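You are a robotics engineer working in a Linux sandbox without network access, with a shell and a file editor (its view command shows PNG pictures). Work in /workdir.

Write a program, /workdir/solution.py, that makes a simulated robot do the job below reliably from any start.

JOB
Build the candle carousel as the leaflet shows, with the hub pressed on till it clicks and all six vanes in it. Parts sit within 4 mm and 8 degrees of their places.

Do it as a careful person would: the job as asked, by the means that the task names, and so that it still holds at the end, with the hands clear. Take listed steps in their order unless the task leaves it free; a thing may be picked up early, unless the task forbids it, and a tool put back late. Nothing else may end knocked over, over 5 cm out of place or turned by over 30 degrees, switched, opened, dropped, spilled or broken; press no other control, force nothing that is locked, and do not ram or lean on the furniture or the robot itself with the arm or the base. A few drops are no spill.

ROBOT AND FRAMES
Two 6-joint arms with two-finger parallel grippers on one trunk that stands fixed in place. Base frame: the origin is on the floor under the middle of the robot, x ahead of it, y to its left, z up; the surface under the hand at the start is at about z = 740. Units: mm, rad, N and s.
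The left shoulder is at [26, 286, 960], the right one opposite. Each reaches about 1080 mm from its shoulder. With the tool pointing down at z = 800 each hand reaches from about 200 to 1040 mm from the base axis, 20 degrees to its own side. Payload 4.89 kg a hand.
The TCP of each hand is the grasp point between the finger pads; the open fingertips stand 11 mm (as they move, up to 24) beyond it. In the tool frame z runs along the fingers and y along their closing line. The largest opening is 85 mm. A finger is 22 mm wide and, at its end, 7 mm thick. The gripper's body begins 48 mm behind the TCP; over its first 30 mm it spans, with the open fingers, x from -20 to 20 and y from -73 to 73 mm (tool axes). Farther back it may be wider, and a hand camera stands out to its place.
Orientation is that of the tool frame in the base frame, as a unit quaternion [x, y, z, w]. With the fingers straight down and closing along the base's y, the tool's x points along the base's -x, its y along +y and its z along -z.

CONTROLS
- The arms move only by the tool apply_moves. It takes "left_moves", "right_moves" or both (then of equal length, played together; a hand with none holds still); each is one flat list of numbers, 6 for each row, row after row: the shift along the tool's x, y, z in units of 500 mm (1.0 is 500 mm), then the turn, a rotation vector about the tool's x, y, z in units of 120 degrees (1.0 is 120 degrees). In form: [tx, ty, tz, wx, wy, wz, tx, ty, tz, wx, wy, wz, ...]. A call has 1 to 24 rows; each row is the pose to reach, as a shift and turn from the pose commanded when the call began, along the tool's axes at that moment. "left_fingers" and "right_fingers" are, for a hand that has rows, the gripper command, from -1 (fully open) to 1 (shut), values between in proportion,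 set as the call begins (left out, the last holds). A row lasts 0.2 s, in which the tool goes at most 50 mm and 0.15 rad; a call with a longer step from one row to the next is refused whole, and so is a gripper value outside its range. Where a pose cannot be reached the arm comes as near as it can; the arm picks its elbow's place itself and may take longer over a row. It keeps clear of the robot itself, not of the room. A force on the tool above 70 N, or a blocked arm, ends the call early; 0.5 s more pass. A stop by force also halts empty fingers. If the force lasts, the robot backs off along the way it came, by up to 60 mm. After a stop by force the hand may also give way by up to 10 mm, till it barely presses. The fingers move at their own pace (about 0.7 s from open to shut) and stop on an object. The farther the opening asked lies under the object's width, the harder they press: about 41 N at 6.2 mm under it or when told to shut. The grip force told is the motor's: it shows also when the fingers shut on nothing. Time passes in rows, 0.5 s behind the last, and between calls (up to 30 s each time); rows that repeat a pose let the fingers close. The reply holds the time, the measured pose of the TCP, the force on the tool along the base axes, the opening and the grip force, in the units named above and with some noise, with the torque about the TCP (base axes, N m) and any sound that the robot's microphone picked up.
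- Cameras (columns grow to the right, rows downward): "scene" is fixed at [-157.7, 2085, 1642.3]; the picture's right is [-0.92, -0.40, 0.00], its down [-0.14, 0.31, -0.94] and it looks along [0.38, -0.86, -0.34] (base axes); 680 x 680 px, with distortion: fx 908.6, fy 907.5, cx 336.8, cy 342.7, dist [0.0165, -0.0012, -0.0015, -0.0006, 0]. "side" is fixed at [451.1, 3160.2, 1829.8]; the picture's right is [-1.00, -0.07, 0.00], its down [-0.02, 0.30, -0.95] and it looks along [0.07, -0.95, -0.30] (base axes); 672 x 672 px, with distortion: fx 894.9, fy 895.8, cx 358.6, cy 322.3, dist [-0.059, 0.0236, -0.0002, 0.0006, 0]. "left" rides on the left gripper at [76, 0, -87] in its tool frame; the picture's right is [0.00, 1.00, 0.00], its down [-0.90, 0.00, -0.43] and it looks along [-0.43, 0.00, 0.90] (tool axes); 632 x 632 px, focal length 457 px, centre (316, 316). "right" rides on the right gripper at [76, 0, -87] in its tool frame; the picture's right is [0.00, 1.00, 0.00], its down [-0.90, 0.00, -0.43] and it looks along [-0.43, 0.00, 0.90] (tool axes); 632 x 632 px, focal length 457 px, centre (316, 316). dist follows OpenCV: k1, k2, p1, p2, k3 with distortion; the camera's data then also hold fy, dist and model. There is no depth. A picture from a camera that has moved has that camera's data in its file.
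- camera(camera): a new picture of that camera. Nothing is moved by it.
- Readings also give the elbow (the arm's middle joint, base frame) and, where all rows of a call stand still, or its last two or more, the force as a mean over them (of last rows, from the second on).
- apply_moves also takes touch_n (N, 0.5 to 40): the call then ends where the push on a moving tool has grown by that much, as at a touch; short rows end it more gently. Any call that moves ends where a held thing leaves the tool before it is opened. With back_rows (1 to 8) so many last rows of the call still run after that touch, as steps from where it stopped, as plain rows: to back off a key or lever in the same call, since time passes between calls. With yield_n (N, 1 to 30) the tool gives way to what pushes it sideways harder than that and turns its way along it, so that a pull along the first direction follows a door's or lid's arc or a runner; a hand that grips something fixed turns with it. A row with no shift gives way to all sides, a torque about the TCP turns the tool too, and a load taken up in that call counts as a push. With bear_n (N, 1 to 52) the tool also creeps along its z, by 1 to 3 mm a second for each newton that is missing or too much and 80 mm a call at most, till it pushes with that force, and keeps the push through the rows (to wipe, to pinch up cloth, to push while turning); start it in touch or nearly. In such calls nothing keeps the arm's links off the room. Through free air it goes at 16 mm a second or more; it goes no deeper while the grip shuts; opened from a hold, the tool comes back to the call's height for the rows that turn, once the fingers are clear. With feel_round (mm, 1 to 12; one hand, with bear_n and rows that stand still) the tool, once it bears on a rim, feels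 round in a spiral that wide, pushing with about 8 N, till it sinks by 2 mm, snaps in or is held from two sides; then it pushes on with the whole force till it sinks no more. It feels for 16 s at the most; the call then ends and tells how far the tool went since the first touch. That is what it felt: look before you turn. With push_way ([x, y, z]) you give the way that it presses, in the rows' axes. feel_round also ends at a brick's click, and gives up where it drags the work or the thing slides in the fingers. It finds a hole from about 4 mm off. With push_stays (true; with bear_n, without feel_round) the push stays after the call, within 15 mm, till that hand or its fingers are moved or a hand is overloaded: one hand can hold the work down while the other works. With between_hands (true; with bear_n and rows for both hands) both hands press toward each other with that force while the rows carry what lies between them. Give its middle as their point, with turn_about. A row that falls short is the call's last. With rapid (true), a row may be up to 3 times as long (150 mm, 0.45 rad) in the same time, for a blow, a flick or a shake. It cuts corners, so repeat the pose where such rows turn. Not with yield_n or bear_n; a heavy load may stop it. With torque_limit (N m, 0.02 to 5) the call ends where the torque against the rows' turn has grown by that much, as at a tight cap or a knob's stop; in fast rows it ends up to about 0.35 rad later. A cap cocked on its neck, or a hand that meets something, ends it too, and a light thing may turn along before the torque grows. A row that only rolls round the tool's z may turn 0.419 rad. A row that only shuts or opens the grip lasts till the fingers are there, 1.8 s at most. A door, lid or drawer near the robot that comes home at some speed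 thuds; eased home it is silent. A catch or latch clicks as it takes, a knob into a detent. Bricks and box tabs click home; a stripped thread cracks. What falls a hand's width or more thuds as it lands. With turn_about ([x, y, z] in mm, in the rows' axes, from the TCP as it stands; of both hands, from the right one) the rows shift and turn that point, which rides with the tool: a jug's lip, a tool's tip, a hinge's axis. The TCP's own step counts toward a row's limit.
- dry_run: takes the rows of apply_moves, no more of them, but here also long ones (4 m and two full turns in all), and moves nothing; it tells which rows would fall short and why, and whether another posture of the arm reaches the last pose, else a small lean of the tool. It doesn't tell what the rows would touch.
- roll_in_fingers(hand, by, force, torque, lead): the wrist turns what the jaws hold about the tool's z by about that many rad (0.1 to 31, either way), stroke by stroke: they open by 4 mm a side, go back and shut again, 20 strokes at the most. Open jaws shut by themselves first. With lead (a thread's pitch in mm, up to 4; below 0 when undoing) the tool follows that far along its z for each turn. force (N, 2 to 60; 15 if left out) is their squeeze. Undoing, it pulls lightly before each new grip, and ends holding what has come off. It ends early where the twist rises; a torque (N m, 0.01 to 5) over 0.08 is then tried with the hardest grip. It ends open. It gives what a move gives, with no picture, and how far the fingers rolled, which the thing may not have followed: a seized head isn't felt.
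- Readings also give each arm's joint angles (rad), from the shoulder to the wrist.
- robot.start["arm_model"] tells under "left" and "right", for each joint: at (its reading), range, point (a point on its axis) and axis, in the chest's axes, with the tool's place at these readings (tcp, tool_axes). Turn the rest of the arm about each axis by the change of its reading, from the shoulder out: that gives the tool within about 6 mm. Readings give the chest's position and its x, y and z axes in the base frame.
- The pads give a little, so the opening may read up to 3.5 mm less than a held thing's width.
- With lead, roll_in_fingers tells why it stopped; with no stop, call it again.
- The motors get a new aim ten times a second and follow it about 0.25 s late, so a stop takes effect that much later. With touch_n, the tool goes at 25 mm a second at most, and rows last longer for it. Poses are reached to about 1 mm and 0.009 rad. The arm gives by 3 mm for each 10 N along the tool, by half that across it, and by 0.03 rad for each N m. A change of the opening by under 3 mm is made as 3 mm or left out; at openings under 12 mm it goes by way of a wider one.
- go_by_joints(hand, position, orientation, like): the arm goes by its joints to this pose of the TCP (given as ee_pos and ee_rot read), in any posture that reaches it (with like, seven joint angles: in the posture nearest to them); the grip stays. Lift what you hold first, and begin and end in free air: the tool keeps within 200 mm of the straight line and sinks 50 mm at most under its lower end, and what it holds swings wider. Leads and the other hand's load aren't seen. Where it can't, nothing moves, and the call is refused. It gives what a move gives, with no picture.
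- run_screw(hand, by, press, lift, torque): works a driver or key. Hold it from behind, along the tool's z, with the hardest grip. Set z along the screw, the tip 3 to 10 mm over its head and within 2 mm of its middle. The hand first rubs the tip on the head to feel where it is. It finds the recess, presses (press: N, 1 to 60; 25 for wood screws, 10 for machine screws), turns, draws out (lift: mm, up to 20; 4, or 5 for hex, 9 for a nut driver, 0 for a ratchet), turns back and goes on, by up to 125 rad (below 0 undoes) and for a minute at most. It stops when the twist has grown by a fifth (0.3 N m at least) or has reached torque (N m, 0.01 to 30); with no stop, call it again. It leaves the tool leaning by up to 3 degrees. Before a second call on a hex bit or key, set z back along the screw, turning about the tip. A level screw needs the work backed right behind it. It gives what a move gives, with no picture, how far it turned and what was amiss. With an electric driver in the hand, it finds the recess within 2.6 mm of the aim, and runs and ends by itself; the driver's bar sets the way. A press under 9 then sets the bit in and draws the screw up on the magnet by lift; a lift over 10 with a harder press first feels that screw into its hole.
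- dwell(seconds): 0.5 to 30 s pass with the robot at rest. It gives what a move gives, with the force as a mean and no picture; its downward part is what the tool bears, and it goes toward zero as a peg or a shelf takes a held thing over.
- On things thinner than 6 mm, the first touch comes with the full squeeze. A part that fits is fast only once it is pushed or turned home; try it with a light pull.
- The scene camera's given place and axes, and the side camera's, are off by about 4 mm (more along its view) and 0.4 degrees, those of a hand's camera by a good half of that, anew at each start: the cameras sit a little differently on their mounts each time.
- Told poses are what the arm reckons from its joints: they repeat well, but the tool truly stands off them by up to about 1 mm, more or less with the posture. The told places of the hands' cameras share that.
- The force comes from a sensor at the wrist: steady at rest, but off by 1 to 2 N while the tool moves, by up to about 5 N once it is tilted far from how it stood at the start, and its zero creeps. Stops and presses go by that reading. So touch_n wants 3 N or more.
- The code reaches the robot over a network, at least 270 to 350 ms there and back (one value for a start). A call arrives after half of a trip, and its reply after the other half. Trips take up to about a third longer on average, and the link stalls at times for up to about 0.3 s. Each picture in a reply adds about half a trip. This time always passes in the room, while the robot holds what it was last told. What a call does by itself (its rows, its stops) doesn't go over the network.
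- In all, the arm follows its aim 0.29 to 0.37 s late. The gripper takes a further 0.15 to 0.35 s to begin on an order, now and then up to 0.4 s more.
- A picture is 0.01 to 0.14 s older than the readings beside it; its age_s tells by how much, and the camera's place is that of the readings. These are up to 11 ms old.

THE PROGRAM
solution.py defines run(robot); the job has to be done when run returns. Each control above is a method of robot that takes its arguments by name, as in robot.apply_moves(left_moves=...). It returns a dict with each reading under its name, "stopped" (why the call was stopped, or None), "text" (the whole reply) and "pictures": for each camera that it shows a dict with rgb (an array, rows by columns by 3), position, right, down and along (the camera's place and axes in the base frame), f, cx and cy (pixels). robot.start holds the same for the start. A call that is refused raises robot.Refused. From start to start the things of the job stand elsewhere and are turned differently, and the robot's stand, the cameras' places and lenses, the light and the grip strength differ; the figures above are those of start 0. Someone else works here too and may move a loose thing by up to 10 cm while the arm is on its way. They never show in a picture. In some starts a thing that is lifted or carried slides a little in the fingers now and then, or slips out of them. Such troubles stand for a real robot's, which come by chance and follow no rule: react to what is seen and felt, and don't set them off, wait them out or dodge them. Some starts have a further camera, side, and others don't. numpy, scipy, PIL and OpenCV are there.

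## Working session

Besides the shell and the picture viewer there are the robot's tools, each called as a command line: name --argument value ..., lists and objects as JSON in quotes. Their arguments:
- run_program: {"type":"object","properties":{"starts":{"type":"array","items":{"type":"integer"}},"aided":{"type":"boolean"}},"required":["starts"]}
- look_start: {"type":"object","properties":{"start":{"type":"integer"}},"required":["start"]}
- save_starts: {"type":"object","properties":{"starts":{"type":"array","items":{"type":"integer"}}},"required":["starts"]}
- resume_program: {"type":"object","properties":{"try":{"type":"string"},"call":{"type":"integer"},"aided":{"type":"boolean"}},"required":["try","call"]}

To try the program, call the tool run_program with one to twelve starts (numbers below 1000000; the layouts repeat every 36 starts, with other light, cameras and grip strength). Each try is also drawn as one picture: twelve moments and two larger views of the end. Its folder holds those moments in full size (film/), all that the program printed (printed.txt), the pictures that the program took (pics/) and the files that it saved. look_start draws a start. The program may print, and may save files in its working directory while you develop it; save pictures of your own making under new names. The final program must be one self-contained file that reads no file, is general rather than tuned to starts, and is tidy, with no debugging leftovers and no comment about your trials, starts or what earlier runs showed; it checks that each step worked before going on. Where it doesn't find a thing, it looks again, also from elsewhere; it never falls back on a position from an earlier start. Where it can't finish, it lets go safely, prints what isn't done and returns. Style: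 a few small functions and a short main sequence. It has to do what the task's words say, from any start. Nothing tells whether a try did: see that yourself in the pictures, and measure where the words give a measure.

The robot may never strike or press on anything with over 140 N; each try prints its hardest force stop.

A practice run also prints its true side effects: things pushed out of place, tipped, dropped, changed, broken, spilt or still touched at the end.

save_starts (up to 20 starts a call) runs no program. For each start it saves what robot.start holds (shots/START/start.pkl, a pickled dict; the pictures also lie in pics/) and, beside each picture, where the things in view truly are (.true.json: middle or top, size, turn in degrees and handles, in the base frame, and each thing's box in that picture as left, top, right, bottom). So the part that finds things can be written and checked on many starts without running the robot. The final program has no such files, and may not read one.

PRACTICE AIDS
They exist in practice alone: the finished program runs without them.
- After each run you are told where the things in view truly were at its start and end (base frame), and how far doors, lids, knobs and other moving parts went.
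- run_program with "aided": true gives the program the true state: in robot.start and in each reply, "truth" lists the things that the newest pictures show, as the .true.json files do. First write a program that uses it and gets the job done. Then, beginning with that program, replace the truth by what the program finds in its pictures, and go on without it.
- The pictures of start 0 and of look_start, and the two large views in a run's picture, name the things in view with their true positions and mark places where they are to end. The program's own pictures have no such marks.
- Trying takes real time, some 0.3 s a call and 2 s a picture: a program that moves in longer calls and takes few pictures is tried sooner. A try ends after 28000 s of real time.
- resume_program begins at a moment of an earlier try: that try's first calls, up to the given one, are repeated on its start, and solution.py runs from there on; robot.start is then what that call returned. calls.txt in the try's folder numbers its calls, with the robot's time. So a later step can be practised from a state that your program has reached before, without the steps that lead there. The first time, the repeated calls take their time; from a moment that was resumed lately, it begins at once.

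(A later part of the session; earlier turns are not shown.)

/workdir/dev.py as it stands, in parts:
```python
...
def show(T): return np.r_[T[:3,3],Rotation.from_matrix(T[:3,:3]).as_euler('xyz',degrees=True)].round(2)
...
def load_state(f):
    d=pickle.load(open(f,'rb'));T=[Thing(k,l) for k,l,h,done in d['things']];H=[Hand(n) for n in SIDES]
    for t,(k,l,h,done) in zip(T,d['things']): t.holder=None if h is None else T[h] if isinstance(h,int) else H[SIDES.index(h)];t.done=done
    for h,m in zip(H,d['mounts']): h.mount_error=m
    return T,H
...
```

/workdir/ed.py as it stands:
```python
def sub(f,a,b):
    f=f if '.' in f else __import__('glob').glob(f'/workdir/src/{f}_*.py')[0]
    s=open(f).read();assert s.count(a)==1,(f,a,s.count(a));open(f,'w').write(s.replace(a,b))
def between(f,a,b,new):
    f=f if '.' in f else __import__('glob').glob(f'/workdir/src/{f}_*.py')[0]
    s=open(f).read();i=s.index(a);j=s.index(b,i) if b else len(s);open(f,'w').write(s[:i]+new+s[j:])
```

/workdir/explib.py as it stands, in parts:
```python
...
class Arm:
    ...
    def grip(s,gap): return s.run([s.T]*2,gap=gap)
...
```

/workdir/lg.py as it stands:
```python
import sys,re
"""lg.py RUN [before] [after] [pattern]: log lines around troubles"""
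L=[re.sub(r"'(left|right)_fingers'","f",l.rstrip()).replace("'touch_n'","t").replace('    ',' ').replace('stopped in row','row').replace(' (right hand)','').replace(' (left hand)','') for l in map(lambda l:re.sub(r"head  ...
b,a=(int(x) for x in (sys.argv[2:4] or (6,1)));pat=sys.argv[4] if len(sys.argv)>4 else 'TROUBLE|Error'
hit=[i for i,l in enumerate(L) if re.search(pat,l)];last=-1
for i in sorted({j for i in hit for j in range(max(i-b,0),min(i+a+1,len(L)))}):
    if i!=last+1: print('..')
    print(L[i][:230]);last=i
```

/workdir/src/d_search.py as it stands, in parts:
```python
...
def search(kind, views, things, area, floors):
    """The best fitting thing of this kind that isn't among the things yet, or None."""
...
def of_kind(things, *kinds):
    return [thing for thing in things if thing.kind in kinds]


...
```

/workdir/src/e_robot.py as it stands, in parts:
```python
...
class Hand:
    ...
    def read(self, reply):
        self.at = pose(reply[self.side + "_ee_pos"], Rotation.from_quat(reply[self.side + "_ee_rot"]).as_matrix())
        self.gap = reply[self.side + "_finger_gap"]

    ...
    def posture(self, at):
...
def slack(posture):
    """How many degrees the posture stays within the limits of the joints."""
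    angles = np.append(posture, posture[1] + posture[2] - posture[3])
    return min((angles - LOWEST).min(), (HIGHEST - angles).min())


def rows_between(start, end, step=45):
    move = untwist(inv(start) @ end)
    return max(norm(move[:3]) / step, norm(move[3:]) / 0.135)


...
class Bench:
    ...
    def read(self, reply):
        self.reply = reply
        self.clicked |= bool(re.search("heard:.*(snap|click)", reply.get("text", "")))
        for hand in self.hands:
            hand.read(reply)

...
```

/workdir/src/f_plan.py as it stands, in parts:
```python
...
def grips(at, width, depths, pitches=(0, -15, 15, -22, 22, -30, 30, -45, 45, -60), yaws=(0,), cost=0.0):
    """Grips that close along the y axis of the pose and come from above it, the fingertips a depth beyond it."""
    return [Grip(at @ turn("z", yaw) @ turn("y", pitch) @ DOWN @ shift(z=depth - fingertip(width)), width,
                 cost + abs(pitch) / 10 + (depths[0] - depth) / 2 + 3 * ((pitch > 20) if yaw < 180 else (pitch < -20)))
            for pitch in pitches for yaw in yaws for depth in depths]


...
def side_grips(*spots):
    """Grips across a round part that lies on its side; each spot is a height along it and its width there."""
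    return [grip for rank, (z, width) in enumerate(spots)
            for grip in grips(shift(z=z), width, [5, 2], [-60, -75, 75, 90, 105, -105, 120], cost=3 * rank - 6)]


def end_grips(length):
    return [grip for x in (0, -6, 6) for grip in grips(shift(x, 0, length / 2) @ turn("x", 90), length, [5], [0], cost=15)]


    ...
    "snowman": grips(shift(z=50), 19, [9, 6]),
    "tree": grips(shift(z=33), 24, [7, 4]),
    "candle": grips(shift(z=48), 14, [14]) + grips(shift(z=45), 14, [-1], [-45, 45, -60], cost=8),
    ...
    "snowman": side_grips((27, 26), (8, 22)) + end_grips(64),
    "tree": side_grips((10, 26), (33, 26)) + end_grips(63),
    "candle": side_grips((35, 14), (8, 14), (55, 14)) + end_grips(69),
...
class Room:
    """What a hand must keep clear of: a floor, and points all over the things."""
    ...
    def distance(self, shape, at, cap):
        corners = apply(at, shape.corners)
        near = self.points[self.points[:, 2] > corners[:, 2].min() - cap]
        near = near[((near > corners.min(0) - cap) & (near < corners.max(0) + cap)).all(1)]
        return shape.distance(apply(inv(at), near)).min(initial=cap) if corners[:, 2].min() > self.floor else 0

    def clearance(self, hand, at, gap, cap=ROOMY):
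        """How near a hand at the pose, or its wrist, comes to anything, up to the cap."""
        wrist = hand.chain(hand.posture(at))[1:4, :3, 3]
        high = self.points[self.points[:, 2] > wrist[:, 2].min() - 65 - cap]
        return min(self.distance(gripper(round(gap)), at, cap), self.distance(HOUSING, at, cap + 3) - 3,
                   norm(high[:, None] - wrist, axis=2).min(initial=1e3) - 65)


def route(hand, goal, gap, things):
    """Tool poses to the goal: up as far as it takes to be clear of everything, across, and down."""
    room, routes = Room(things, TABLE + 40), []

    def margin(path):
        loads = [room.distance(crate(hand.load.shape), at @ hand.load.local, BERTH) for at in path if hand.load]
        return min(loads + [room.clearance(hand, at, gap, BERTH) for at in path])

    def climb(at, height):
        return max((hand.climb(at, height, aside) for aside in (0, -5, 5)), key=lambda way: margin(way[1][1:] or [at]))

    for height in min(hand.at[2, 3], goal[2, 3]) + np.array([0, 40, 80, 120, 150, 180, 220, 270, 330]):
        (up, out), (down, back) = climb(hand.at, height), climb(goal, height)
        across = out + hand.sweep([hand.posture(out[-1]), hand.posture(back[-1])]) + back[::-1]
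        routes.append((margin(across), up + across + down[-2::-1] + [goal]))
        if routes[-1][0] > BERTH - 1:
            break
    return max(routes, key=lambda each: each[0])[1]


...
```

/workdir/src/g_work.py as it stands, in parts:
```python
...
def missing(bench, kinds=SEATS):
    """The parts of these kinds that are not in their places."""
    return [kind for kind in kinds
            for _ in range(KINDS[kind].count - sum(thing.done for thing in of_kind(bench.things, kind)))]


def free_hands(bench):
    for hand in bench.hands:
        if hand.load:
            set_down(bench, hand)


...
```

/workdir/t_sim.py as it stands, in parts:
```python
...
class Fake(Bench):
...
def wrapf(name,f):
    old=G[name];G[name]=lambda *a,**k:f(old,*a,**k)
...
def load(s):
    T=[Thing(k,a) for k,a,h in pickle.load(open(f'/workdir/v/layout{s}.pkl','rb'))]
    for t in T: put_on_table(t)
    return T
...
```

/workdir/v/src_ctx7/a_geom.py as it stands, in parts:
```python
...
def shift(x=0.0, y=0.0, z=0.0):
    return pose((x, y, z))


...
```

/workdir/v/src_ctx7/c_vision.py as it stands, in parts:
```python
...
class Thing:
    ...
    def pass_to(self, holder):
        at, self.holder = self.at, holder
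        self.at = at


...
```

```bash
cd /workdir && cat t_sim.py; cat dev.py
```

```text
"""Offline kinematic run of the whole sequence: no vision, all moves succeed. Prints plans and tight spots on the routes."""
from dev import *
import sys
import dev;G=vars(dev)
class Fake(Bench):
    def __init__(s,things):
        s.hands=[Hand(n) for n in SIDES];s.things=things;s.t=0;s.out=[]
        for h in s.hands: h.at=h.downward(720,480,1085,90);h.gap=85;h.weight=0
    def play(s,paths,gap=None,**o):
        for h,p in paths.items():
            for a,b in zip([h.at]+p,p):
                m=untwist(inv(a)@b)
                if norm(m[:3])>49.9 or norm(m[3:])>.149: s.out.append(f'LONGROW{norm(m[:3]):.0f}/{norm(m[3:]):.2f}')
            if min(slack(h.posture(a)) for a in p)<-4.5: s.out.append(f'LIMIT{min(slack(h.posture(a)) for a in p):.0f}')
            if gap is not None: h.gap=min(gap,85) or s.width
            if s.travelling:
                room=Room(s.around(h,h.load));q=[x for a,b in zip([h.at]+p,p) for x in line(a,b,15)]
                c=min(room.clearance(h,a,h.gap) for a in q)
                l=min(room.distance(h.load.shape,a@h.load.local,10) for a in q) if h.load else 10
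                if min(c,l)<3: s.out.append(f'TIGHT({h.load.kind if h.load else "-"} {c:.0f} {l:.0f})')
            h.at=p[-1]
        s.t+=.2*len(p)+.9
        if o.get('step')==2.5 or o.get('touch_n')==4: pass
    def look(s,h): return h
    travelling=False
def wrapf(name,f):
    old=G[name];G[name]=lambda *a,**k:f(old,*a,**k)
def trav(old,b,*a):
    b.travelling=True;old(b,*a);b.travelling=False
wrapf('travel',trav)
def gr(old,b,part,reach,*a): b.width=reach.grip.width;return old(b,part,reach,*a)
wrapf('grasp',gr)
def check_on(*a): pass

def measure_load(*a): pass
def lower_in(b,reach,nudge):
    reach.hand.at=seating(reach);b.t+=8
    g=reach.grip;c=reach.cost
    if c>9 or reach.hand.load.kind=='vane': b.out.append(f"{reach.hand.load.kind[:2]}{reach.hand.side[0].upper()}{round(np.degrees(np.arctan2(g.tool[2,0],-g.tool[2,2])))}:{c:.0f}")
    return True
def look_around(b,v): b.things.append(BASE[0])
BASE=[]
G.update(is_there=lambda *a:True,follow_spin=check_on,look_around=look_around,check_on=check_on,measure_load=measure_load,lower_in=lower_in)
def ho(old,b,part,plan): b.out.append(f'H{plan.pick.grip.width}:{plan.pick.cost:.0f}>');old(b,part,plan)
wrapf('hand_over',ho)
def th(old,b,v,r,d): b.out.append(f'TURN{d}{r.hand.side[0]}:{r.cost:.0f}');old(b,v,r,d)
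wrapf('turn_hub',th)
def sd(old,b,hand):
    b.out.append('SETDOWN');park(b,b.other(hand));O=b.around(hand,hand.load);spot=spare_spot(hand,O);r=plan_set_down(hand,spot,b.hands,O)
    if r: carry(b,r);hand.at=seating(r)
    else: b.out.append('NOWAY');tool=hand.downward(0,0,950);G['travel'](b,hand,shift(*(spot-apply(tool@hand.load.local,hand.load.shape.centre))[:2],0)@tool);hand.at=shift(z=TABLE-hand.load.points[:,2].min())@hand.at
    let_go(b,hand)
wrapf('set_down',sd)
def load(s):
    T=[Thing(k,a) for k,a,h in pickle.load(open(f'/workdir/v/layout{s}.pkl','rb'))]
    for t in T: put_on_table(t)
    return T
if __name__=='__main__':
  for s in map(int,sys.argv[1:]):
    b=Fake(load(s));t0=time.time();BASE[:]=of_kind(b.things,'base')
    try:
        G['draw_base_nearer'](b)
        for kinds in STEPS:
            for i in range(30):
                if missing(b,kinds):
                    try: G['install'](b,kinds)
                    except Trouble as e:
                        if 'open' not in str(e) or b.out.count('SETDOWN')>3: raise
                        free_hands(b)
        for h in b.hands: park(b,h)
    except Trouble as e: b.out.append(f'!!! {e} ({len(missing(b,kinds))} left)')
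    pickle.dump([(t.kind,t.at,t.done) for t in b.things],open(f'v/end{s}.pkl','wb'))
    print(s,of_kind(b.things,'base')[0].at[:2,3].round(),f'{time.time()-t0:.0f}s cpu {b.t:.0f}s',' '.join(b.out),flush=True)
import glob,pickle,time
exec(''.join(open(f).read() for f in sorted(glob.glob('/workdir/src/[a-z]_*.py'))))
class FakeHand:
    def __init__(s,err=np.eye(4),gap=85): s.mount_error=err;s.gap=gap
def draw(view,things,zoom=3,pad=25,others=None,box=None):
    P=[]
    for t in things:
        e=outline(t,view,[o for o in (others or things) if o is not t],most=3000);P.append(view.project(apply(t.at,e[0])))
    P=np.vstack(P)
    if len(P)==0: return np.zeros((10,10,3),np.uint8)
    lo=np.maximum(P.min(0)-pad,0).astype(int);hi=np.minimum(P.max(0)+pad,631).astype(int)
    if box is not None: lo,hi=np.array(box[:2]),np.array(box[2:])
    if zoom>20: zoom=zoom/max(hi-lo)
    im=cv2.resize(view.rgb[lo[1]:hi[1],lo[0]:hi[0]],None,fx=zoom,fy=zoom,interpolation=cv2.INTER_CUBIC)
    for u in (P-lo+.5)*zoom-.5: cv2.circle(im,(int(round(u[0])),int(round(u[1]))),1,(0,255,255) if zoom>1.5 else (0,0,255),-1 if zoom>1.5 else 0)
    return im
def sheet(ims,out='/workdir/v/m.png',width=1800):
    rows=[[]]
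    for i in ims:
        if sum(j.shape[1]+4 for j in rows[-1])+i.shape[1]+4>width and rows[-1]: rows.append([])
        rows[-1].append(i)
    R=[]
    for r in rows:
        h=max(i.shape[0] for i in r);x=np.hstack([np.pad(i,((0,h-i.shape[0]+4),(0,4),(0,0))) for i in r]);R.append(x)
    w=max(x.shape[1] for x in R)
    cv2.imwrite(out,np.vstack([np.pad(x,((0,0),(0,w-x.shape[1]),(0,0))) for x in R])[:,:,::-1])
def show(T): return np.r_[T[:3,3],Rotation.from_matrix(T[:3,:3]).as_euler('xyz',degrees=True)].round(2)
np.set_printoptions(suppress=True,linewidth=170)
import json
NAMES={'carousel base':'base','carousel turntable':'turntable','wooden tree':'tree','wooden snowman':'snowman','turned post':'post','red candle':'candle','cross yoke':'yoke','fan vane':'vane'}
def truth(s):
    T=[]
    for f in sorted(glob.glob(f'/workdir/shots/{s%36}/pics/*.true.json')):
        for t in json.load(open(f))['things']:
            if not any(t['centre']==u['centre'] for u in T): T.append(t)
    for t in T: t['kind']=NAMES.get(t['name'],t['name'])
    return T
def survey_views(s):
    r=pickle.load(open(sorted(glob.glob(f'/workdir/runs/00[789]_start{s}/survey.pkl'))[-1],'rb'))
    H={n:Hand(n) for n in SIDES};V=[]
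    for n,p,g,a in r:
        H[n].gap=g;H[n].at=a;V.append(View(p,H[n]))
    return list(H.values()),V
def load_state(f):
    d=pickle.load(open(f,'rb'));T=[Thing(k,l) for k,l,h,done in d['things']];H=[Hand(n) for n in SIDES]
    for t,(k,l,h,done) in zip(T,d['things']): t.holder=None if h is None else T[h] if isinstance(h,int) else H[SIDES.index(h)];t.done=done
    for h,m in zip(H,d['mounts']): h.mount_error=m
    return T,H
def load_pic(f,H,gap=85):
    p=json.load(open(f+'.json'));p['rgb']=cv2.imread(f+'.png')[:,:,::-1].copy();h=H['right' in f.split('/')[-1]];h.gap=gap
    v=View(p,h);h.at=v.told@inv(MOUNT);return v
def pictures(run):
    """call number -> picture stem"""
    calls=[int(l.split()[0]) for l in open(f'/workdir/runs/{run}/calls.txt') if 'camera' in l]
    P=[f[:-4] for f in sorted(glob.glob(f'/workdir/runs/{run}/pics/*.png'),key=lambda f:int(f.split('/')[-1].split('_')[0])) if not f.split('/')[-1].startswith('000')]
    return dict(zip(calls[::-1],P[::-1]))
def load_survey(f):
    d,r=pickle.load(open(f,'rb'));T=[Thing(k,l) for k,l,h,done in d['things']];H=[Hand(n) for n in SIDES];V=[]
    for t,(k,l,h,done) in zip(T,d['things']): t.holder=None if h is None else T[h] if isinstance(h,int) else H[SIDES.index(h)];t.done=done
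    for h,m in zip(H,d['mounts']): h.mount_error=m
    for n,p,g in r: h=H[SIDES.index(n)];h.gap=g;V.append(View(p,h))
    return T,H,V
PAL=np.uint8([[60,110,70],[0,255,0],[255,0,0],[230,190,120],[120,60,20],[255,200,0],[255,255,255],[0,0,0],[0,0,255]])
def crop(v,t,zoom=4,pad=25,labels=True,others=None):
    P=v.project(t.points);lo=np.clip(P.min(0)-pad,0,600).astype(int);hi=np.clip(P.max(0)+pad,lo+10,631).astype(int)
    a=draw(v,[t],zoom,others=others,box=(*lo,*hi))
    return np.hstack([a,cv2.resize(PAL[v.labels[lo[1]:hi[1],lo[0]:hi[0]]],a.shape[1::-1],interpolation=cv2.INTER_NEAREST)]) if labels else a
```

```bash
cd /workdir && python3 - <<'E'
import glob,re,collections
R=collections.defaultdict(list)
for f in sorted(glob.glob('runs/0[12][0-9]_*/log.txt')):
    L=open(f).read().split('\n')
    for i,l in enumerate(L):
        m=re.search(r'plan (tree|snowman) \((.*?)\) \S+ (\w+) w(\d+) \((.*?)\)',l)
        if m:
            g=[re.search(r'gap ([\d.]+)',x) for x in L[i:i+26] if ' mv ' in x]
            g=[float(x.group(1)) for x in g if x]
            g=[x for x in g if x<30]
            R[(m.group(1),m.group(5), abs(float(m.group(2).split()[4]))>20)].append((f[5:17],g[:4]))
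for k,v in sorted(R.items()):
    print(k,len(v),[x[1] for x in v[:6]])
E
python3 lg.py 021_start102 9 1 'TROUBLE' | cut -c1-200 | head -80
```

```text
('snowman', '-0 0 65 180 0 180', False) 45 [[18.9, 18.9, 24.4, 24.4], [18.8, 18.8, 18.8, 18.4], [18.7, 18.7, 18.7, 18.7], [25.5, 18.7, 18.7, 18.7], [18.9, 18.9, 18.9, 18.9], [18.3, 18.3, 18.3, 18.3]]
('snowman', '-0 0 68 180 0 180', False) 2 [[18.7, 18.7, 18.7, 18.7], [18.8, 18.8, 18.8, 18.8]]
('snowman', '-13 0 58 180 60 180', True) 1 [[18.7, 18.7, 18.7, 18.7]]
('snowman', '-13 0 63 180 45 180', False) 1 [[25.6, 25.6, 18.8, 18.8]]
('snowman', '-13 0 63 180 45 180', True) 2 [[25.7, 25.1, 18.9], [18.9, 18.9, 18.9, 18.9]]
('snowman', '-16 0 59 180 60 180', False) 1 [[18.9, 18.9, 18.9, 18.9]]
('snowman', '-16 0 59 180 60 180', True) 3 [[25.7, 25.7, 18.7], [25.5, 25.5, 18.9], [18.9, 18.9, 18.9, 18.9]]
('snowman', '-4 0 65 180 15 180', False) 3 [[18.3, 18.3, 18.3, 18.3], [18.7, 18.7, 18.7, 18.7], [18.4, 18.4, 18.4, 18.4]]
('snowman', '-6 0 64 180 22 180', False) 5 [[25.6, 25.6, 18.9, 18.9], [25.6, 25.6, 18.9, 18.9], [25.5, 25.5, 18.3, 18.3], [18.7, 18.7, 18.7, 18.7], [18.9, 18.9, 18.9, 18.9]]
('snowman', '3 0 38 180 -15 180', False) 1 [[24.4, 24.4, 24.4]]
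('snowman', '4 0 65 180 -15 180', False) 2 [[18.4, 18.4, 18.4, 18.4], [18.9, 18.9, 18.9, 18.9]]
('tree', '-10 0 50 180 30 180', False) 1 [[23.5, 23.5, 23.5, 23.5]]
('tree', '-12 0 45 180 45 180', True) 2 [[26.9, 26.9, 25.6], [27.5, 27.5, 23.5]]
('tree', '-14 0 47 180 45 180', True) 2 [[26.9, 0.0, 27.5, 27.5], [23.2, 23.2, 23.2, 23.2]]
('tree', '-15 0 42 180 60 180', True) 2 [[25.6, 25.6, 25.6, 25.6], [23.2]]
('tree', '-17 0 43 180 60 180', True) 4 [[21.6, 20.7, 20.7, 20.7], [21.9, 20.7, 0.0], [23.5, 23.5, 23.5, 23.5], [21.6, 20.7, 20.7, 20.7]]
('tree', '-6 0 49 180 22 180', False) 93 [[24.3, 24.3, 23.5, 23.5], [24.4, 24.4, 24.4, 24.4], [24.8, 24.8, 24.8, 24.8], [24.4, 24.4, 24.4, 24.4], [25.7, 24.8, 24.8], [24.8, 24.8, 24.8, 24.8]]
('tree', '-7 0 52 180 22 180', False) 4 [[23.2, 21.9, 20.8, 20.8], [22.4, 22.4, 20.8, 20.8], [24.0, 24.0, 24.0, 24.0], [24.4, 24.4, 24.4, 24.4]]
('tree', '-8 0 48 180 30 180', False) 13 [[25.2, 25.2, 25.2, 25.2], [25.2, 25.2, 25.2, 25.2], [25.2, 25.2, 25.2, 25.2], [25.2, 25.2, 25.2, 25.2], [25.3, 0.0, 25.5, 25.5], [25.5, 25.5, 25.5, 25.5]]
('tree', '-8 0 48 180 30 180', True) 1 [[27.3, 0.0, 21.6, 20.7]]
('tree', '5 0 52 180 -15 180', False) 6 [[22.8, 22.8, 22.8, 22.8], [22.8, 22.8, 22.8, 22.8], [22.7, 22.7, 22.7, 22.7], [23.9, 23.9, 23.9, 23.9], [23.0, 23.0, 23.0, 23.0], [23.7, 23.7, 28.8, 0.0]]
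..
[74 168s] mv r 1 {f: 1.0} (712.1 -465.7 788.8) F(-0.3 -0.1 -0.9) gap 24.8
[74 168s]   err (-0.10 0.00 -0.10) (-0.00 -0.00 -0.00)
[75 169s] mv r 4  (711.9 -465.5 849.1) F(-0.4 0.2 -1.8) gap 24.8
[75 169s]   err (-0.20 0.20 0.30) (-0.00 -0.00 -0.00)
[76 169s]   fit#32 tree 0.77  d (0.6 0.4 -1.1 -0.1 0.8 -0.1) at (716.1 -467.0 801.2 0.3 1.4 -1.7)
[77 172s] mv r 2  (712.3 -465.7 923.8) F(-0.2 -0.1 -1.9) gap 24.8
[77 172s] == TEST DROP tree (716.6 -466.6 875.8 0.3 1.3 -1.7)
[78 174s] mv r 1 {f: 0.3} (712.5 -465.6 924.0) F(-0.3 -0.2 -1.5) gap 30.0  heard: thud
[79 176s] mv r 1 {f: 1.0} (712.5 -465.6 924.0) F(0.0 -0.4 -1.6) gap 0.0
[79 176s] TROUBLE the tree slipped out of the fingers
[80 178s] mv lr 5  (421.2 559.4 1099.6) F(0.2 0.0 0.1) gap 85.3
..
[100 217s]   err (0.09 -1.18 0.01) (-0.25 -0.04 -0.07)
[101 217s]   fit#33 tree 0.77  d (-1.1 1.3 0.7 -0.1 -0.3 0.1) at (736.7 -476.3 759.0 -175.7 78.5 157.7)
[102 221s] mv r 3 {t: 5} (754.6 -483.3 774.4) F(-0.8 -0.5 1.3) gap 39.7
[102 221s]   err (1.51 0.91 0.49) (0.09 -0.19 -0.21)
[103 223s] mv r 1 {f: 1.0} (754.6 -483.4 774.6) F(-0.8 -0.6 1.8) gap 26.9
[103 223s]   err (-0.00 -0.10 0.20) (-0.00 -0.00 0.00)
[104 225s] mv r 3  (754.0 -483.0 833.7) F(-0.7 -0.1 0.7) gap 26.9
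[104 225s]   err (-0.60 0.40 -0.90) (-0.00 -0.00 0.00)
[105 225s]   fit#34 tree 0.67  d (0.8 0.8 0.8 -0.3 -0.1 0.8) at (736.7 -474.3 818.2 -175.8 78.8 156.5)
[105 225s] TROUBLE the tree has to be moved into the open first
[106 225s]   fit#35 tree 0.68  d (0.0 0.0 0.0 -0.1 -0.0 0.0) at (736.8 -474.3 818.1 -176.1 78.8 156.2)
..
[169 335s]   err (0.08 0.01 -0.49) (-0.08 0.12 0.18)
[170 335s]   fit#63 tree 0.46  d (0.0 0.0 0.0 0.0 0.3 0.0) at (761.1 -97.4 792.2 0.0 0.5 30.9)
[170 335s]   fit#64 turntable 0.58  d (0.2 -0.2 0.2 0.1 -0.0 0.2) at (778.6 -65.5 755.4 0.1 -0.0 -119.1)
[171 337s] mv r 5 {t: 5} (746.9 -101.6 833.3) F(-2.6 -2.3 -2.8) gap 25.2 STOP row 4: touch
[172 339s] mv r 3  (747.0 -101.4 857.4) F(-2.1 -2.6 -4.1) gap 25.2
[172 339s]   err (0.10 0.20 -0.43) (-0.07 0.09 0.11)
[173 339s]   fit#65 tree 0.48  d (0.0 -0.1 0.0 0.0 -0.2 -0.0) at (761.4 -97.5 814.8 -0.1 0.2 30.9)
[174 343s] mv r 18  (755.7 -96.7 1020.0) F(-1.9 -2.6 -2.7) gap 0.0 STOP heard: thud | row 8: the held thing left the tool; the commanded pose is now the measured one
[175 345s] dwell   {'seconds': 1}
[175 345s] TROUBLE the tree slipped out of the fingers
[176 346s] mv lr 3  (421.4 560.7 1099.6) F(1.0 0.5 -0.4) gap 85.3
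..
[196 410s]   err (1.30 1.02 1.43) (0.09 0.01 -0.04)
[197 410s]   fit#66 tree 0.81  d (1.5 -0.7 0.5 0.0 1.3 -0.2) at (892.3 26.3 759.0 -172.7 78.1 2.3)
[198 414s] mv r 3 {t: 5} (873.7 27.7 774.5) F(-0.5 -0.6 -1.7) gap 39.9
[198 414s]   err (-0.28 0.28 0.72) (0.09 -0.10 -0.33)
[199 415s] mv r 1 {f: 1.0} (873.7 27.7 774.7) F(-0.7 -0.6 -1.4) gap 26.9
[199 415s]   err (0.00 0.00 0.20) (-0.00 -0.00 -0.00)
[200 417s] mv r 4  (873.6 27.8 834.7) F(-1.2 -0.7 -2.3) gap 26.9
[200 417s]   err (-0.10 0.10 0.00) (-0.00 -0.00 -0.00)
[201 417s]   fit#67 tree 0.71  d (0.5 0.7 0.5 -0.3 -0.4 0.6) at (892.3 25.1 819.6 -172.2 78.4 1.8)
[201 417s] TROUBLE the tree has to be moved into the open first
[202 417s]   fit#68 tree 0.71  d (0.0 0.0 0.0 -0.1 -0.0 0.0) at (892.3 25.1 819.4 -172.5 78.5 1.4)
[202 417s] plan tree (660.0 -428.1 754.0 90.0 90.0 0.0) 1.2s right w24 (-14 0 47 180 45 180) cost 8.5; right w24 (-14 0 47 180 45 180) cost 2.1;
[203 427s] mv r 24  (807.7 -302.8 972.6) F(-0.2 -0.1 -1.0) gap 26.9
[204 431s] mv r 21  (655.4 -444.1 931.9) F(-1.0 -0.5 -1.0) gap 0.0 STOP heard: thud, thud | row 18: the held thing left the tool; the commanded pose is now the measured one
[205 433s] dwell   {'seconds': 1}
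[205 433s] TROUBLE the tree slipped out of the fingers
[206 435s] mv lr 5  (421.4 560.3 1099.2) F(1.0 0.7 0.1) gap 85.3
..
[227 497s]   err (0.04 0.12 0.29) (-0.19 -0.16 -0.30)
[228 497s]   fit#69 tree 0.64  d (0.1 0.9 0.7 -0.6 -0.5 0.3) at (645.2 -193.4 759.2 -173.8 78.2 130.7)
[229 501s] mv r 3 {t: 5} (658.9 -211.5 771.3) F(-1.5 -1.1 1.3) gap 40.3
[229 501s]   err (0.80 0.13 0.05) (0.25 0.08 -0.03)
[230 503s] mv r 1 {f: 1.0} (658.9 -211.5 771.5) F(-1.1 -1.4 1.5) gap 27.5
[230 503s]   err (0.00 0.00 0.20) (-0.14 -0.04 0.02)
[231 505s] mv r 4  (658.8 -211.4 830.7) F(-1.1 -1.1 0.2) gap 27.5
[231 505s]   err (-0.10 0.10 -0.80) (0.05 0.09 0.02)
[232 505s]   fit#70 tree 0.66  d (-1.0 0.6 1.8 -0.4 -1.3 0.4) at (645.8 -193.0 816.5 -173.1 79.3 130.9)
[232 505s] TROUBLE the tree has to be moved into the open first
[233 505s]   fit#71 tree 0.66  d (-0.0 0.0 -0.0 -0.0 0.0 0.1) at (645.9 -193.0 816.4 -172.8 79.3 131.1)
..
[424 863s]   err (-0.24 -0.11 -0.45) (0.25 -0.05 -0.17)
[425 866s] mv l 1 {f: 1.0} (963.3 419.6 761.1) F(2.0 0.9 -0.4) gap 58.0
[425 866s]   err (0.00 -0.20 0.50) (-0.11 -0.01 -0.01)
[426 867s] mv l 3  (963.7 419.9 820.5) F(1.3 0.3 -1.3) gap 58.0
[426 867s]   err (0.40 0.30 -0.60) (0.11 0.01 0.01)
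[427 867s]   fit#175 hub 0.86  d (-1.0 0.8 0.7 0.2 0.1 -0.4) at (966.8 421.2 799.8 -0.2 0.0 -19.1)
[427 867s] == TEST DROP hub (966.8 421.2 799.8 -0.2 0.0 -19.1)
[428 870s] mv l 1 {f: -0.48} (963.7 419.9 820.5) F(1.8 0.7 -0.9) gap 63.6
[429 872s] mv l 1 {f: 1.0} (963.7 419.9 820.5) F(1.6 0.9 -1.0) gap 0.0
[429 872s] TROUBLE the hub slipped out of the fingers
[430 875s] mv lr 7  (963.8 420.8 1085.5) F(1.1 1.0 -0.8) gap 0.0
```

```bash
cd /workdir && cp -r src v/src_ctx8 && ls runs/021_start100/*.pkl && cat > t_tmp.py <<'E'
from dev import *
T,H=load_state('runs/021_start100/state127.pkl')
t=[x for x in of_kind(T,'tree') if not x.done][0];print(show(t.at),t.centre)
room=Room(T)
out=[]
for h in H:
    for g in side_grips((18,27),(10,26),(33,26))+end_grips(63):
        for sp in SPINS['tree']:
            tool=t.at@sp@g.tool
            if tool[2,2]>-0.2: continue
            p=h.posture(tool);q=h.posture(shift(z=60)@tool)
            c=min(room.clearance(h,shift(z=z)@tool,g.width+14) for z in (0,30,60))
            out.append((min(p[2],q[2]),h.side,show(g.tool).round(),round(c,1),p.round(),round(min(slack(p),slack(q)))))
out=[o for o in out if o[3]>1.5]
for o in sorted(out,key=lambda o:-o[0])[:8]: print(o)
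E
python3 t_tmp.py 2>&1 | grep -v -i gimbal
```

```text
runs/021_start100/state109.pkl
runs/021_start100/state127.pkl
runs/021_start100/state146.pkl
runs/021_start100/state165.pkl
runs/021_start100/state184.pkl
runs/021_start100/state19.pkl
runs/021_start100/state203.pkl
runs/021_start100/state222.pkl
runs/021_start100/state241.pkl
runs/021_start100/state36.pkl
runs/021_start100/state54.pkl
runs/021_start100/state81.pkl
runs/021_start100/survey109.pkl
runs/021_start100/survey146.pkl
runs/021_start100/survey165.pkl
runs/021_start100/survey184.pkl
runs/021_start100/survey19.pkl
runs/021_start100/survey203.pkl
runs/021_start100/survey222.pkl
runs/021_start100/survey241.pkl
runs/021_start100/survey81.pkl
[ 944.69  -33.58  758.37 -175.12   78.39 -131.65] [967.40676879 -12.11794108 751.97498858]
```

```bash
cd /workdir && cat > t_tmp.py <<'E'
from dev import *
T,H=load_state('runs/021_start100/state127.pkl')
t=[x for x in of_kind(T,'tree') if not x.done][0];print(show(t.at),t.centre)
for o in T:
    d=o.distance(t.points).min()
    if d<120: print(o.kind,show(o.at),round(d))
room=Room(T)
out=[]
for h in H:
    for g in side_grips((18,27),(10,26),(33,26))+end_grips(63):
        for sp in SPINS['tree']:
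            tool=t.at@sp@g.tool
            if tool[2,2]>-0.2: continue
            p=h.posture(tool);q=h.posture(shift(z=60)@tool)
            c=min(room.clearance(h,shift(z=z)@tool,g.width+14) for z in (0,30,60))
            out.append((min(p[2],q[2]),h.side,show(g.tool).round(),round(c,1),p.round(),round(min(slack(p),slack(q)))))
for o in sorted(out,key=lambda o:-o[3])[:8]: print(o)
E
python3 t_tmp.py 2>&1 | grep -v -i gimbal; ls runs/021_start100 runs/021_start100/film | head -30
```

```text
[ 944.69  -33.58  758.37 -175.12   78.39 -131.65] [967.40676879 -12.11794108 751.97498858]
leaflet [902.   208.13 744.     0.     0.     0.79] 19
base [771.64  37.09 739.93  -0.     0.05  -7.16] 75
turntable [772.14  36.54 754.56  -0.16  -0.17  -7.98] 118
snowman [807.52  31.55 783.6   -0.71  -0.32  -8.44] 55
tree [ 944.69  -33.58  758.37 -175.12   78.39 -131.65] 0
(np.float64(0.0), 'left', array([ 19.,   0.,  -1.,   0., -60.,   0.]), np.float64(0.6), array([  25.,   87.,    0.,    5.,  -22., -116.]), -14)
(np.float64(11.841451066484588), 'right', array([ 19.,   0.,  -1.,   0., -60.,   0.]), np.float64(0.6), array([ 10.,  80.,  16., -10.,  21., 154.]), -2)
(np.float64(0.0), 'left', array([ 19.,   0.,  10.,   0., -90.,   0.]), 0, array([  23.,   89.,    0.,   59.,  -15., -112.]), -14)
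(np.float64(0.0), 'left', array([ 22.,   0.,  10.,   0., -90.,   0.]), 0, array([  21.,   87.,    0.,   44.,  -10., -116.]), -14)
(np.float64(0.0), 'left', array([ 22.,   0.,  10.,   0., -90.,   0.]), 0, array([  23.,   89.,    0.,   59.,  -15., -112.]), -14)
(np.float64(0.0), 'left', array([ 18.,   0.,   5.,   0., -75.,   0.]), 0, array([  24.,   87.,    0.,   38.,  -21., -116.]), -14)
(np.float64(0.0), 'left', array([ 21.,   0.,   4.,   0., -75.,   0.]), 0, array([  24.,   87.,    0.,   38.,  -21., -115.]), -14)
(np.float64(0.0), 'left', array([-18.,   0.,   5.,   0.,  75.,   0.]), 0, array([ 24.,  87.,   0.,  38., -21.,  64.]), -14)
runs/021_start100:
calls.txt
film
film.png
fit001.jpg
fit002.jpg
fit003.jpg
fit004.jpg
fit005.jpg
fit006.jpg
fit007.jpg
fit008.jpg
fit009.jpg
fit010.jpg
fit011.jpg
fit012.jpg
fit013.jpg
fit014.jpg
fit015.jpg
fit016.jpg
fit017.jpg
fit018.jpg
fit019.jpg
fit020.jpg
fit021.jpg
fit022.jpg
fit023.jpg
fit024.jpg
fit025.jpg
fit026.jpg
```

```bash
cd /workdir && grep -h -o "TROUBLE.*" runs/01[89]_*/log.txt runs/020_*/log.txt | sort | uniq -c | sort -rn; grep -H "is not where it was" runs/01[6-9]_*/log.txt runs/02[01]_*/log.txt | cut -c1-120; cat t_find.py; cat scan.py
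```

```text
     14 TROUBLE no way was found to fetch a vane
     12 TROUBLE the post sticks in its slot
      8 TROUBLE the candle sticks in its slot
      7 TROUBLE the fingers did not shut on the vane
      6 TROUBLE the vane sticks in its slot
      6 TROUBLE the fingers did not shut on the tree
      3 TROUBLE the vane has to be moved into the open first
      3 TROUBLE the vane did not go into its place
      2 TROUBLE the yoke slipped out of the fingers
      2 TROUBLE the vane slipped out of the fingers
      2 TROUBLE the vane does not show in the fingers
      2 TROUBLE the turntable does not show in the fingers
      2 TROUBLE the tree slipped out of the fingers
      2 TROUBLE the fingers did not shut on the yoke
      1 TROUBLE the turntable slipped out of the fingers
      1 TROUBLE the hub slipped out of the fingers
runs/016_start10/log.txt:[36 86s] TROUBLE the base is not where it was
runs/016_start12/log.txt:[272 541s] TROUBLE the vane is not where it was
runs/016_start12/log.txt:[470 955s] TROUBLE the vane is not where it was
runs/016_start12/log.txt:[508 1033s] TROUBLE the vane is not where it was
runs/016_start12/log.txt:[546 1108s] TROUBLE the vane is not where it was
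runs/016_start12/log.txt:[584 1187s] TROUBLE the vane is not where it was
"""t_find.py S|survey.pkl ...: the first look-around, offline"""
from dev import *
import sys,re,warnings;warnings.simplefilter('ignore')
def tid(t,T):
    c=[u for u in T if u['kind']==t.kind]
    if not c: return None
    u=min(c,key=lambda u:norm(u['centre']-t.centre));d=t.centre-u['centre']
    return (round(norm(d),1),round(angle(t.at[:3,2],UP)-u['tilt'])) if norm(d)<30 or t.kind!='vane' else None
def one(a):
    if a.isdigit(): s=int(a);H,V=survey_views(s)
    else: s=int(re.findall(r'start(\d+)',a)[0]);_,H,V=load_survey(a if a.endswith('pkl') else f'runs/{a}/survey19.pkl')
    T=truth(s);t0=time.process_time()
    class B: hands=H;things=[]
    import dev;dev.survey=lambda *a:V;look_around(B,0);things=B.things
    lo={k:min(t.match for t in of_kind(things,k)) for k in KINDS if of_kind(things,k)}
    print(f'{a} {time.process_time()-t0:.0f}s n={len(things)}',' '.join(f'{k[:3]}{q*100:.0f}' for k,q in lo.items() if q<KINDS[k].least+.12),*[f'{t.kind[:3]}!{tid(t,T)}' for t in things if tid(t,T) and (tid(t,T)[0]>3 or abs(tid(t,T)[1])>3)],
      *[f'MISSING {k}' for k in KINDS if lacking(k,things)],flush=True)
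    return H,V,things
if __name__=='__main__':
    for s in sys.argv[1:]: H,V,things=one(s)
"""scan.py NNN: near misses in a batch"""
import sys,re,glob,collections,numpy as np
N=collections.defaultdict(collections.Counter);E=collections.defaultdict(list)
for f in sorted(glob.glob(f'/workdir/runs/{sys.argv[1]}_*/log.txt')):
    L=open(f).read();s=f.split('start')[1].split('/')[0];o=[]
    for blk in L.split('== install')[1:]:
        k=re.findall(r'plan (\w+) .*cost',blk)
        if not k: continue
        k=k[-1];b=blk.split('TROUBLE')[0].split('bear_n')[0]
        n=len(re.findall(r'STOP.*touch',b))
        F=re.findall(rf'fit#(\d+) {k} (\S+) \w* d \((.*?)\) at \((.*?)\)',b)
        tries=max(1,(len(F)-1)//4) if len(F)>3 else 0
        if 'TROUBLE' not in blk and len(F)>3:
            N[k][tries]+=1;E[k].append(float(F[-1][3].split()[2]))
            if tries>2: o.append(f'{k}x{tries}#{F[0][0]}')
    for m in re.finditer(r'fit#(\d+) (\w+) (\S+) (\w*) d \((.*?)\)',L):
        d=np.array(list(map(float,m[5].split())))
        if float(m[3])<.38 or np.abs(d[:3]).max()>5 or np.abs(d[3:5]).max()>9: o.append(f'#{m[1]}{m[2][:4]}{m[3]}'+(f'(d{np.abs(d[:3]).max():.0f},{np.abs(d[3:5]).max():.0f})' if np.abs(d[:5]).max()>5 else ''))
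    for m in re.finditer(r'\[(\d+) .*F\((.*?)\)(.*)',L):
        if np.linalg.norm(list(map(float,m[2].split())))>14 and 'bear' not in m[0]: o.append(f'F@{m[1]}({m[2]})')
        elif re.search(r'heard: (?!snap)|short|reach|blocked',m[3]): o.append(f'@{m[1]}'+m[3].split('gap')[1][5:50])
    print(s,*o)
for k in N: print(k,sorted(N[k].items()),np.percentile(E[k],[0,50,100]))
```

```bash
cd /workdir && python3 - <<'E'
from ed import *
sub('f','''    "tree": grips(shift(z=33), 24, [7, 4]),''','''    "tree": grips(shift(z=33), 24, [7, 4], [0, -15, 15, -22, 22, -30, 30]),''')
sub('f','''side_grips((10, 26), (33, 26)) + end_grips(63)''','''side_grips((18, 27), (10, 26), (33, 26)) + end_grips(63)''')
sub('f','''    room, routes = Room(things, TABLE + 40), []

''','''    room, routes = Room(things, TABLE + 40), []
    if rows_between(hand.at, goal, 20) < 0.5 and abs(gap - hand.gap) < 1:
        return [goal]

''')
E
export OMP_NUM_THREADS=1 OPENBLAS_NUM_THREADS=1
(python3 t_sim.py $(seq 0 17) > v/sim_a.txt 2>&1 &  python3 t_sim.py $(seq 18 35) > v/sim_b.txt 2>&1; wait); cat v/sim_a.txt v/sim_b.txt | grep -v -i gimbal | sed 's/va[LR]-\?[0-9]*:[0-9]* //g; s/H[0-9]*:[0-9]*> //g' | cut -c1-200
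```

```text
0 [752.   7.] 29s cpu 603s TURN30l:5 vaL0:6
1 [817. -21.] 28s cpu 599s vaL-15:8
2 [751.  23.] 28s cpu 553s vaL0:6
3 [689.  22.] 24s cpu 612s vaL0:6
4 [770. 114.] 30s cpu 609s vaL0:6
5 [701.  40.] 24s cpu 552s vaL0:7
6 [689. -88.] 38s cpu 606s SETDOWN vaR15:6
7 [ 654. -130.] 25s cpu 553s vaL0:6
8 [763.  98.] 30s cpu 544s vaL0:6
9 [509.  71.] 28s cpu 624s vaL0:5
10 [854.  56.] 30s cpu 573s TURN30l:5 vaL15:5
11 [704.  21.] 63s cpu 642s SETDOWN vaL0:7
12 [750.  -9.] 48s cpu 577s SETDOWN vaR15:6
13 [629. -50.] 25s cpu 595s vaL0:6
14 [689.  57.] 23s cpu 592s vaL0:6
15 [701.  24.] 23s cpu 600s vaL0:6
16 [618. -18.] 22s cpu 570s vaL15:6
17 [694.  14.] 24s cpu 601s vaL0:6
18 [676. -25.] 24s cpu 582s vaL0:6
19 [800.  38.] 27s cpu 583s vaL-15:7
20 [808. -22.] 31s cpu 616s TURN30r:5 vaL0:8
21 [ 758. -126.] 25s cpu 563s vaR0:4
22 [744.  18.] 28s cpu 564s vaL0:6
23 [801. -61.] 21s cpu 542s vaR-15:7
24 [694.  61.] 24s cpu 596s vaL0:6
25 [633. -84.] 23s cpu 570s vaL0:6
26 [771.  12.] 29s cpu 566s TURN30l:6 vaL0:6
27 [655. -16.] 30s cpu 593s vaL0:6
28 [772.  38.] 27s cpu 611s vaL0:6
29 [758. -72.] 26s cpu 540s vaR-15:9
30 [780. -66.] 104s cpu 611s SETDOWN TURN30r:5 vaL-15:9
31 [728. -47.] 25s cpu 561s vaL0:6
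32 [700.  -7.] 24s cpu 599s vaR-15:9
33 [ 707. -146.] 24s cpu 590s vaL0:6
34 [773. -61.] 27s cpu 579s TURN30r:5 vaL0:7
35 [699.  85.] 26s cpu 613s vaL0:6
```

```bash
cd /workdir && export OMP_NUM_THREADS=1 OPENBLAS_NUM_THREADS=1
(timeout 560 python3 t_drop.py tree 40 1 > v/d_a.txt 2>&1 &  timeout 560 python3 t_drop.py vane 24 5 > v/d_b.txt 2>&1; wait); cat v/d_a.txt v/d_b.txt | grep -v -i "gimbal\|def show" | cut -c1-220
```

```text
tree 3 FAIL start52/state52.pkl stance 1 [ 863. -395.  754. -152.   90.    0.] base [620. -18.] r 422 gap 60 SETDOWN SETDOWN SETDOWN SETDOWN the tree has to be mov
tree 14 FAIL start52/state69.pkl stance 1 [ 761. -208.  754.  -33.   90.    0.] base [620. -18.] r 241 gap 24 SETDOWN SETDOWN SETDOWN SETDOWN the tree has to be mov
tree 22 FAIL start49/state52.pkl stance 1 [ 716. -255.  754.  105.   90.    0.] base [630. -50.] r 249 gap 4 no way was found to fe
tree 28 FAIL start44/state71.pkl stance 1 [762. -27. 754.  46.  90.   0.] base [763.  99.] r 150 gap 12 SETDOWN SETDOWN SETDOWN SETDOWN the tree has to be mov
tree 36 of 40
vane 0 FAIL start49/state339.pkl stance 0 [512. -64. 746. -81.  -5.  84.] base [630. -48.] r 120 gap 3 no way was found to fe
vane 1 FAIL start51/state366.pkl stance 2 [582. 133. 753. -44.   8.  50.] base [700.  25.] r 171 gap 20 no way was found to fe
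vane 4 FAIL start44/state543.pkl stance 3 [ 733.  203.  758.    0.    7. -160.] base [763.  99.] r 116 gap 1 no way was found to fe
vane 7 OK start44/state627.pkl stance 4 [759. 242. 752. 124.   0. -19.] base [764.  99.] r 132 gap 13 TIGHT(vane 10 -1)
vane 8 FAIL start42/state374.pkl stance 2 [ 681. -220.  753.  -44.    8.   22.] base [688. -88.] r 118 gap 2 SETDOWN no way was found to fe
vane 9 OK start45/state396.pkl stance 5 [626. 212. 753. 163.   0. -93.] base [508.  71.] r 147 gap 3 SETDOWN TIGHT(vane 10 -1)
vane 16 OK start50/state451.pkl stance 5 [571. 222. 753. 163.   0. -78.] base [689.  56.] r 160 gap 10 TIGHT(vane 10 -1)
vane 17 FAIL start12/state310.pkl stance 4 [651. -72. 752. 124.   0. -96.] base [750.  -9.] r 154 gap 4 SETDOWN no way was found to fe
vane 19 of 24
```

```bash
cd /workdir && export OMP_NUM_THREADS=1 OPENBLAS_NUM_THREADS=1; cat > t_tmp.py <<'E'
from t_sim import *
import warnings;warnings.simplefilter('ignore')
for n in sys.argv[2:]:
    kind=sys.argv[1]
    f,i,start=pickle.load(open(f'v/drop_{kind}{n}.pkl','rb'));T,H=load_state(f);t=T[i];t.pass_to(None);t.at=start
    b=Fake(T);kinds=next(k for k in STEPS if kind in k)
    def pu(old,b,part,reach): print(' pick',part.kind,show(part.at).round(),reach.hand.side,reach.grip.width,show(reach.grip.tool).round(),round(reach.cost,1),reach.grip.cost);old(b,part,reach)
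    keep=G['pick_up'];wrapf('pick_up',pu);print(n)
    for i in range(6):
        if missing(b,kinds):
            try: G['install'](b,kinds)
            except Trouble as e:
                print(' ',e);free_hands(b)
    G['pick_up']=keep;print(b.out)
E
python3 t_tmp.py tree 3 28
```

```text
3
 pick tree [ 663. -454.  739.    0.    0.    1.] right 24 [ -6.   0.  49. 180.  22. 180.] 3.3 2.2
 pick tree [ 863. -395.  754. -152.   90.    0.] right 27 [-18.   0.  23. 180.  75. 180.] 4.7 1.5
  the tree has to be moved into the open first
 pick tree [ 804. -292.  754.   60.   90.    0.] right 27 [-16.   0.  27. 180.  60. 180.] 3.3 0.0
  the tree has to be moved into the open first
 pick tree [ 804. -292.  754.   60.   90.    0.] right 27 [-16.   0.  27. 180.  60. 180.] 3.3 0.0
  the tree has to be moved into the open first
 pick tree [ 804. -292.  754.   60.   90.    0.] right 27 [-16.   0.  27. 180.  60. 180.] 3.3 0.0
  the tree has to be moved into the open first
 pick tree [ 804. -292.  754.   60.   90.    0.] right 27 [-16.   0.  27. 180.  60. 180.] 3.3 0.0
  the tree has to be moved into the open first
['SETDOWN', 'SETDOWN', 'SETDOWN', 'SETDOWN', 'SETDOWN']
28
 pick tree [762. -27. 754.  46.  90.   0.] left 27 [-18.   0.  13.   0.  75.   0.] 3.7 4.5
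  the tree has to be moved into the open first
 pick tree [ 764.  348.  754.  -90.   75. -150.] left 27 [-16.   0.  27. 180.  60. 180.] 3.4 0.0
  the tree has to be moved into the open first
 pick tree [ 764.  348.  754.  -90.   75. -150.] left 27 [-16.   0.  27. 180.  60. 180.] 3.4 0.0
  the tree has to be moved into the open first
 pick tree [ 764.  348.  754.  -90.   75. -150.] left 27 [-16.   0.  27. 180.  60. 180.] 3.4 0.0
  the tree has to be moved into the open first
 pick tree [ 764.  348.  754.  -90.   75. -150.] left 27 [-16.   0.  27. 180.  60. 180.] 3.4 0.0
  the tree has to be moved into the open first
 pick tree [ 764.  348.  754.  -90.   75. -150.] left 27 [-16.   0.  27. 180.  60. 180.] 3.4 0.0
  the tree has to be moved into the open first
['SETDOWN', 'SETDOWN', 'SETDOWN', 'SETDOWN', 'SETDOWN', 'SETDOWN']
```

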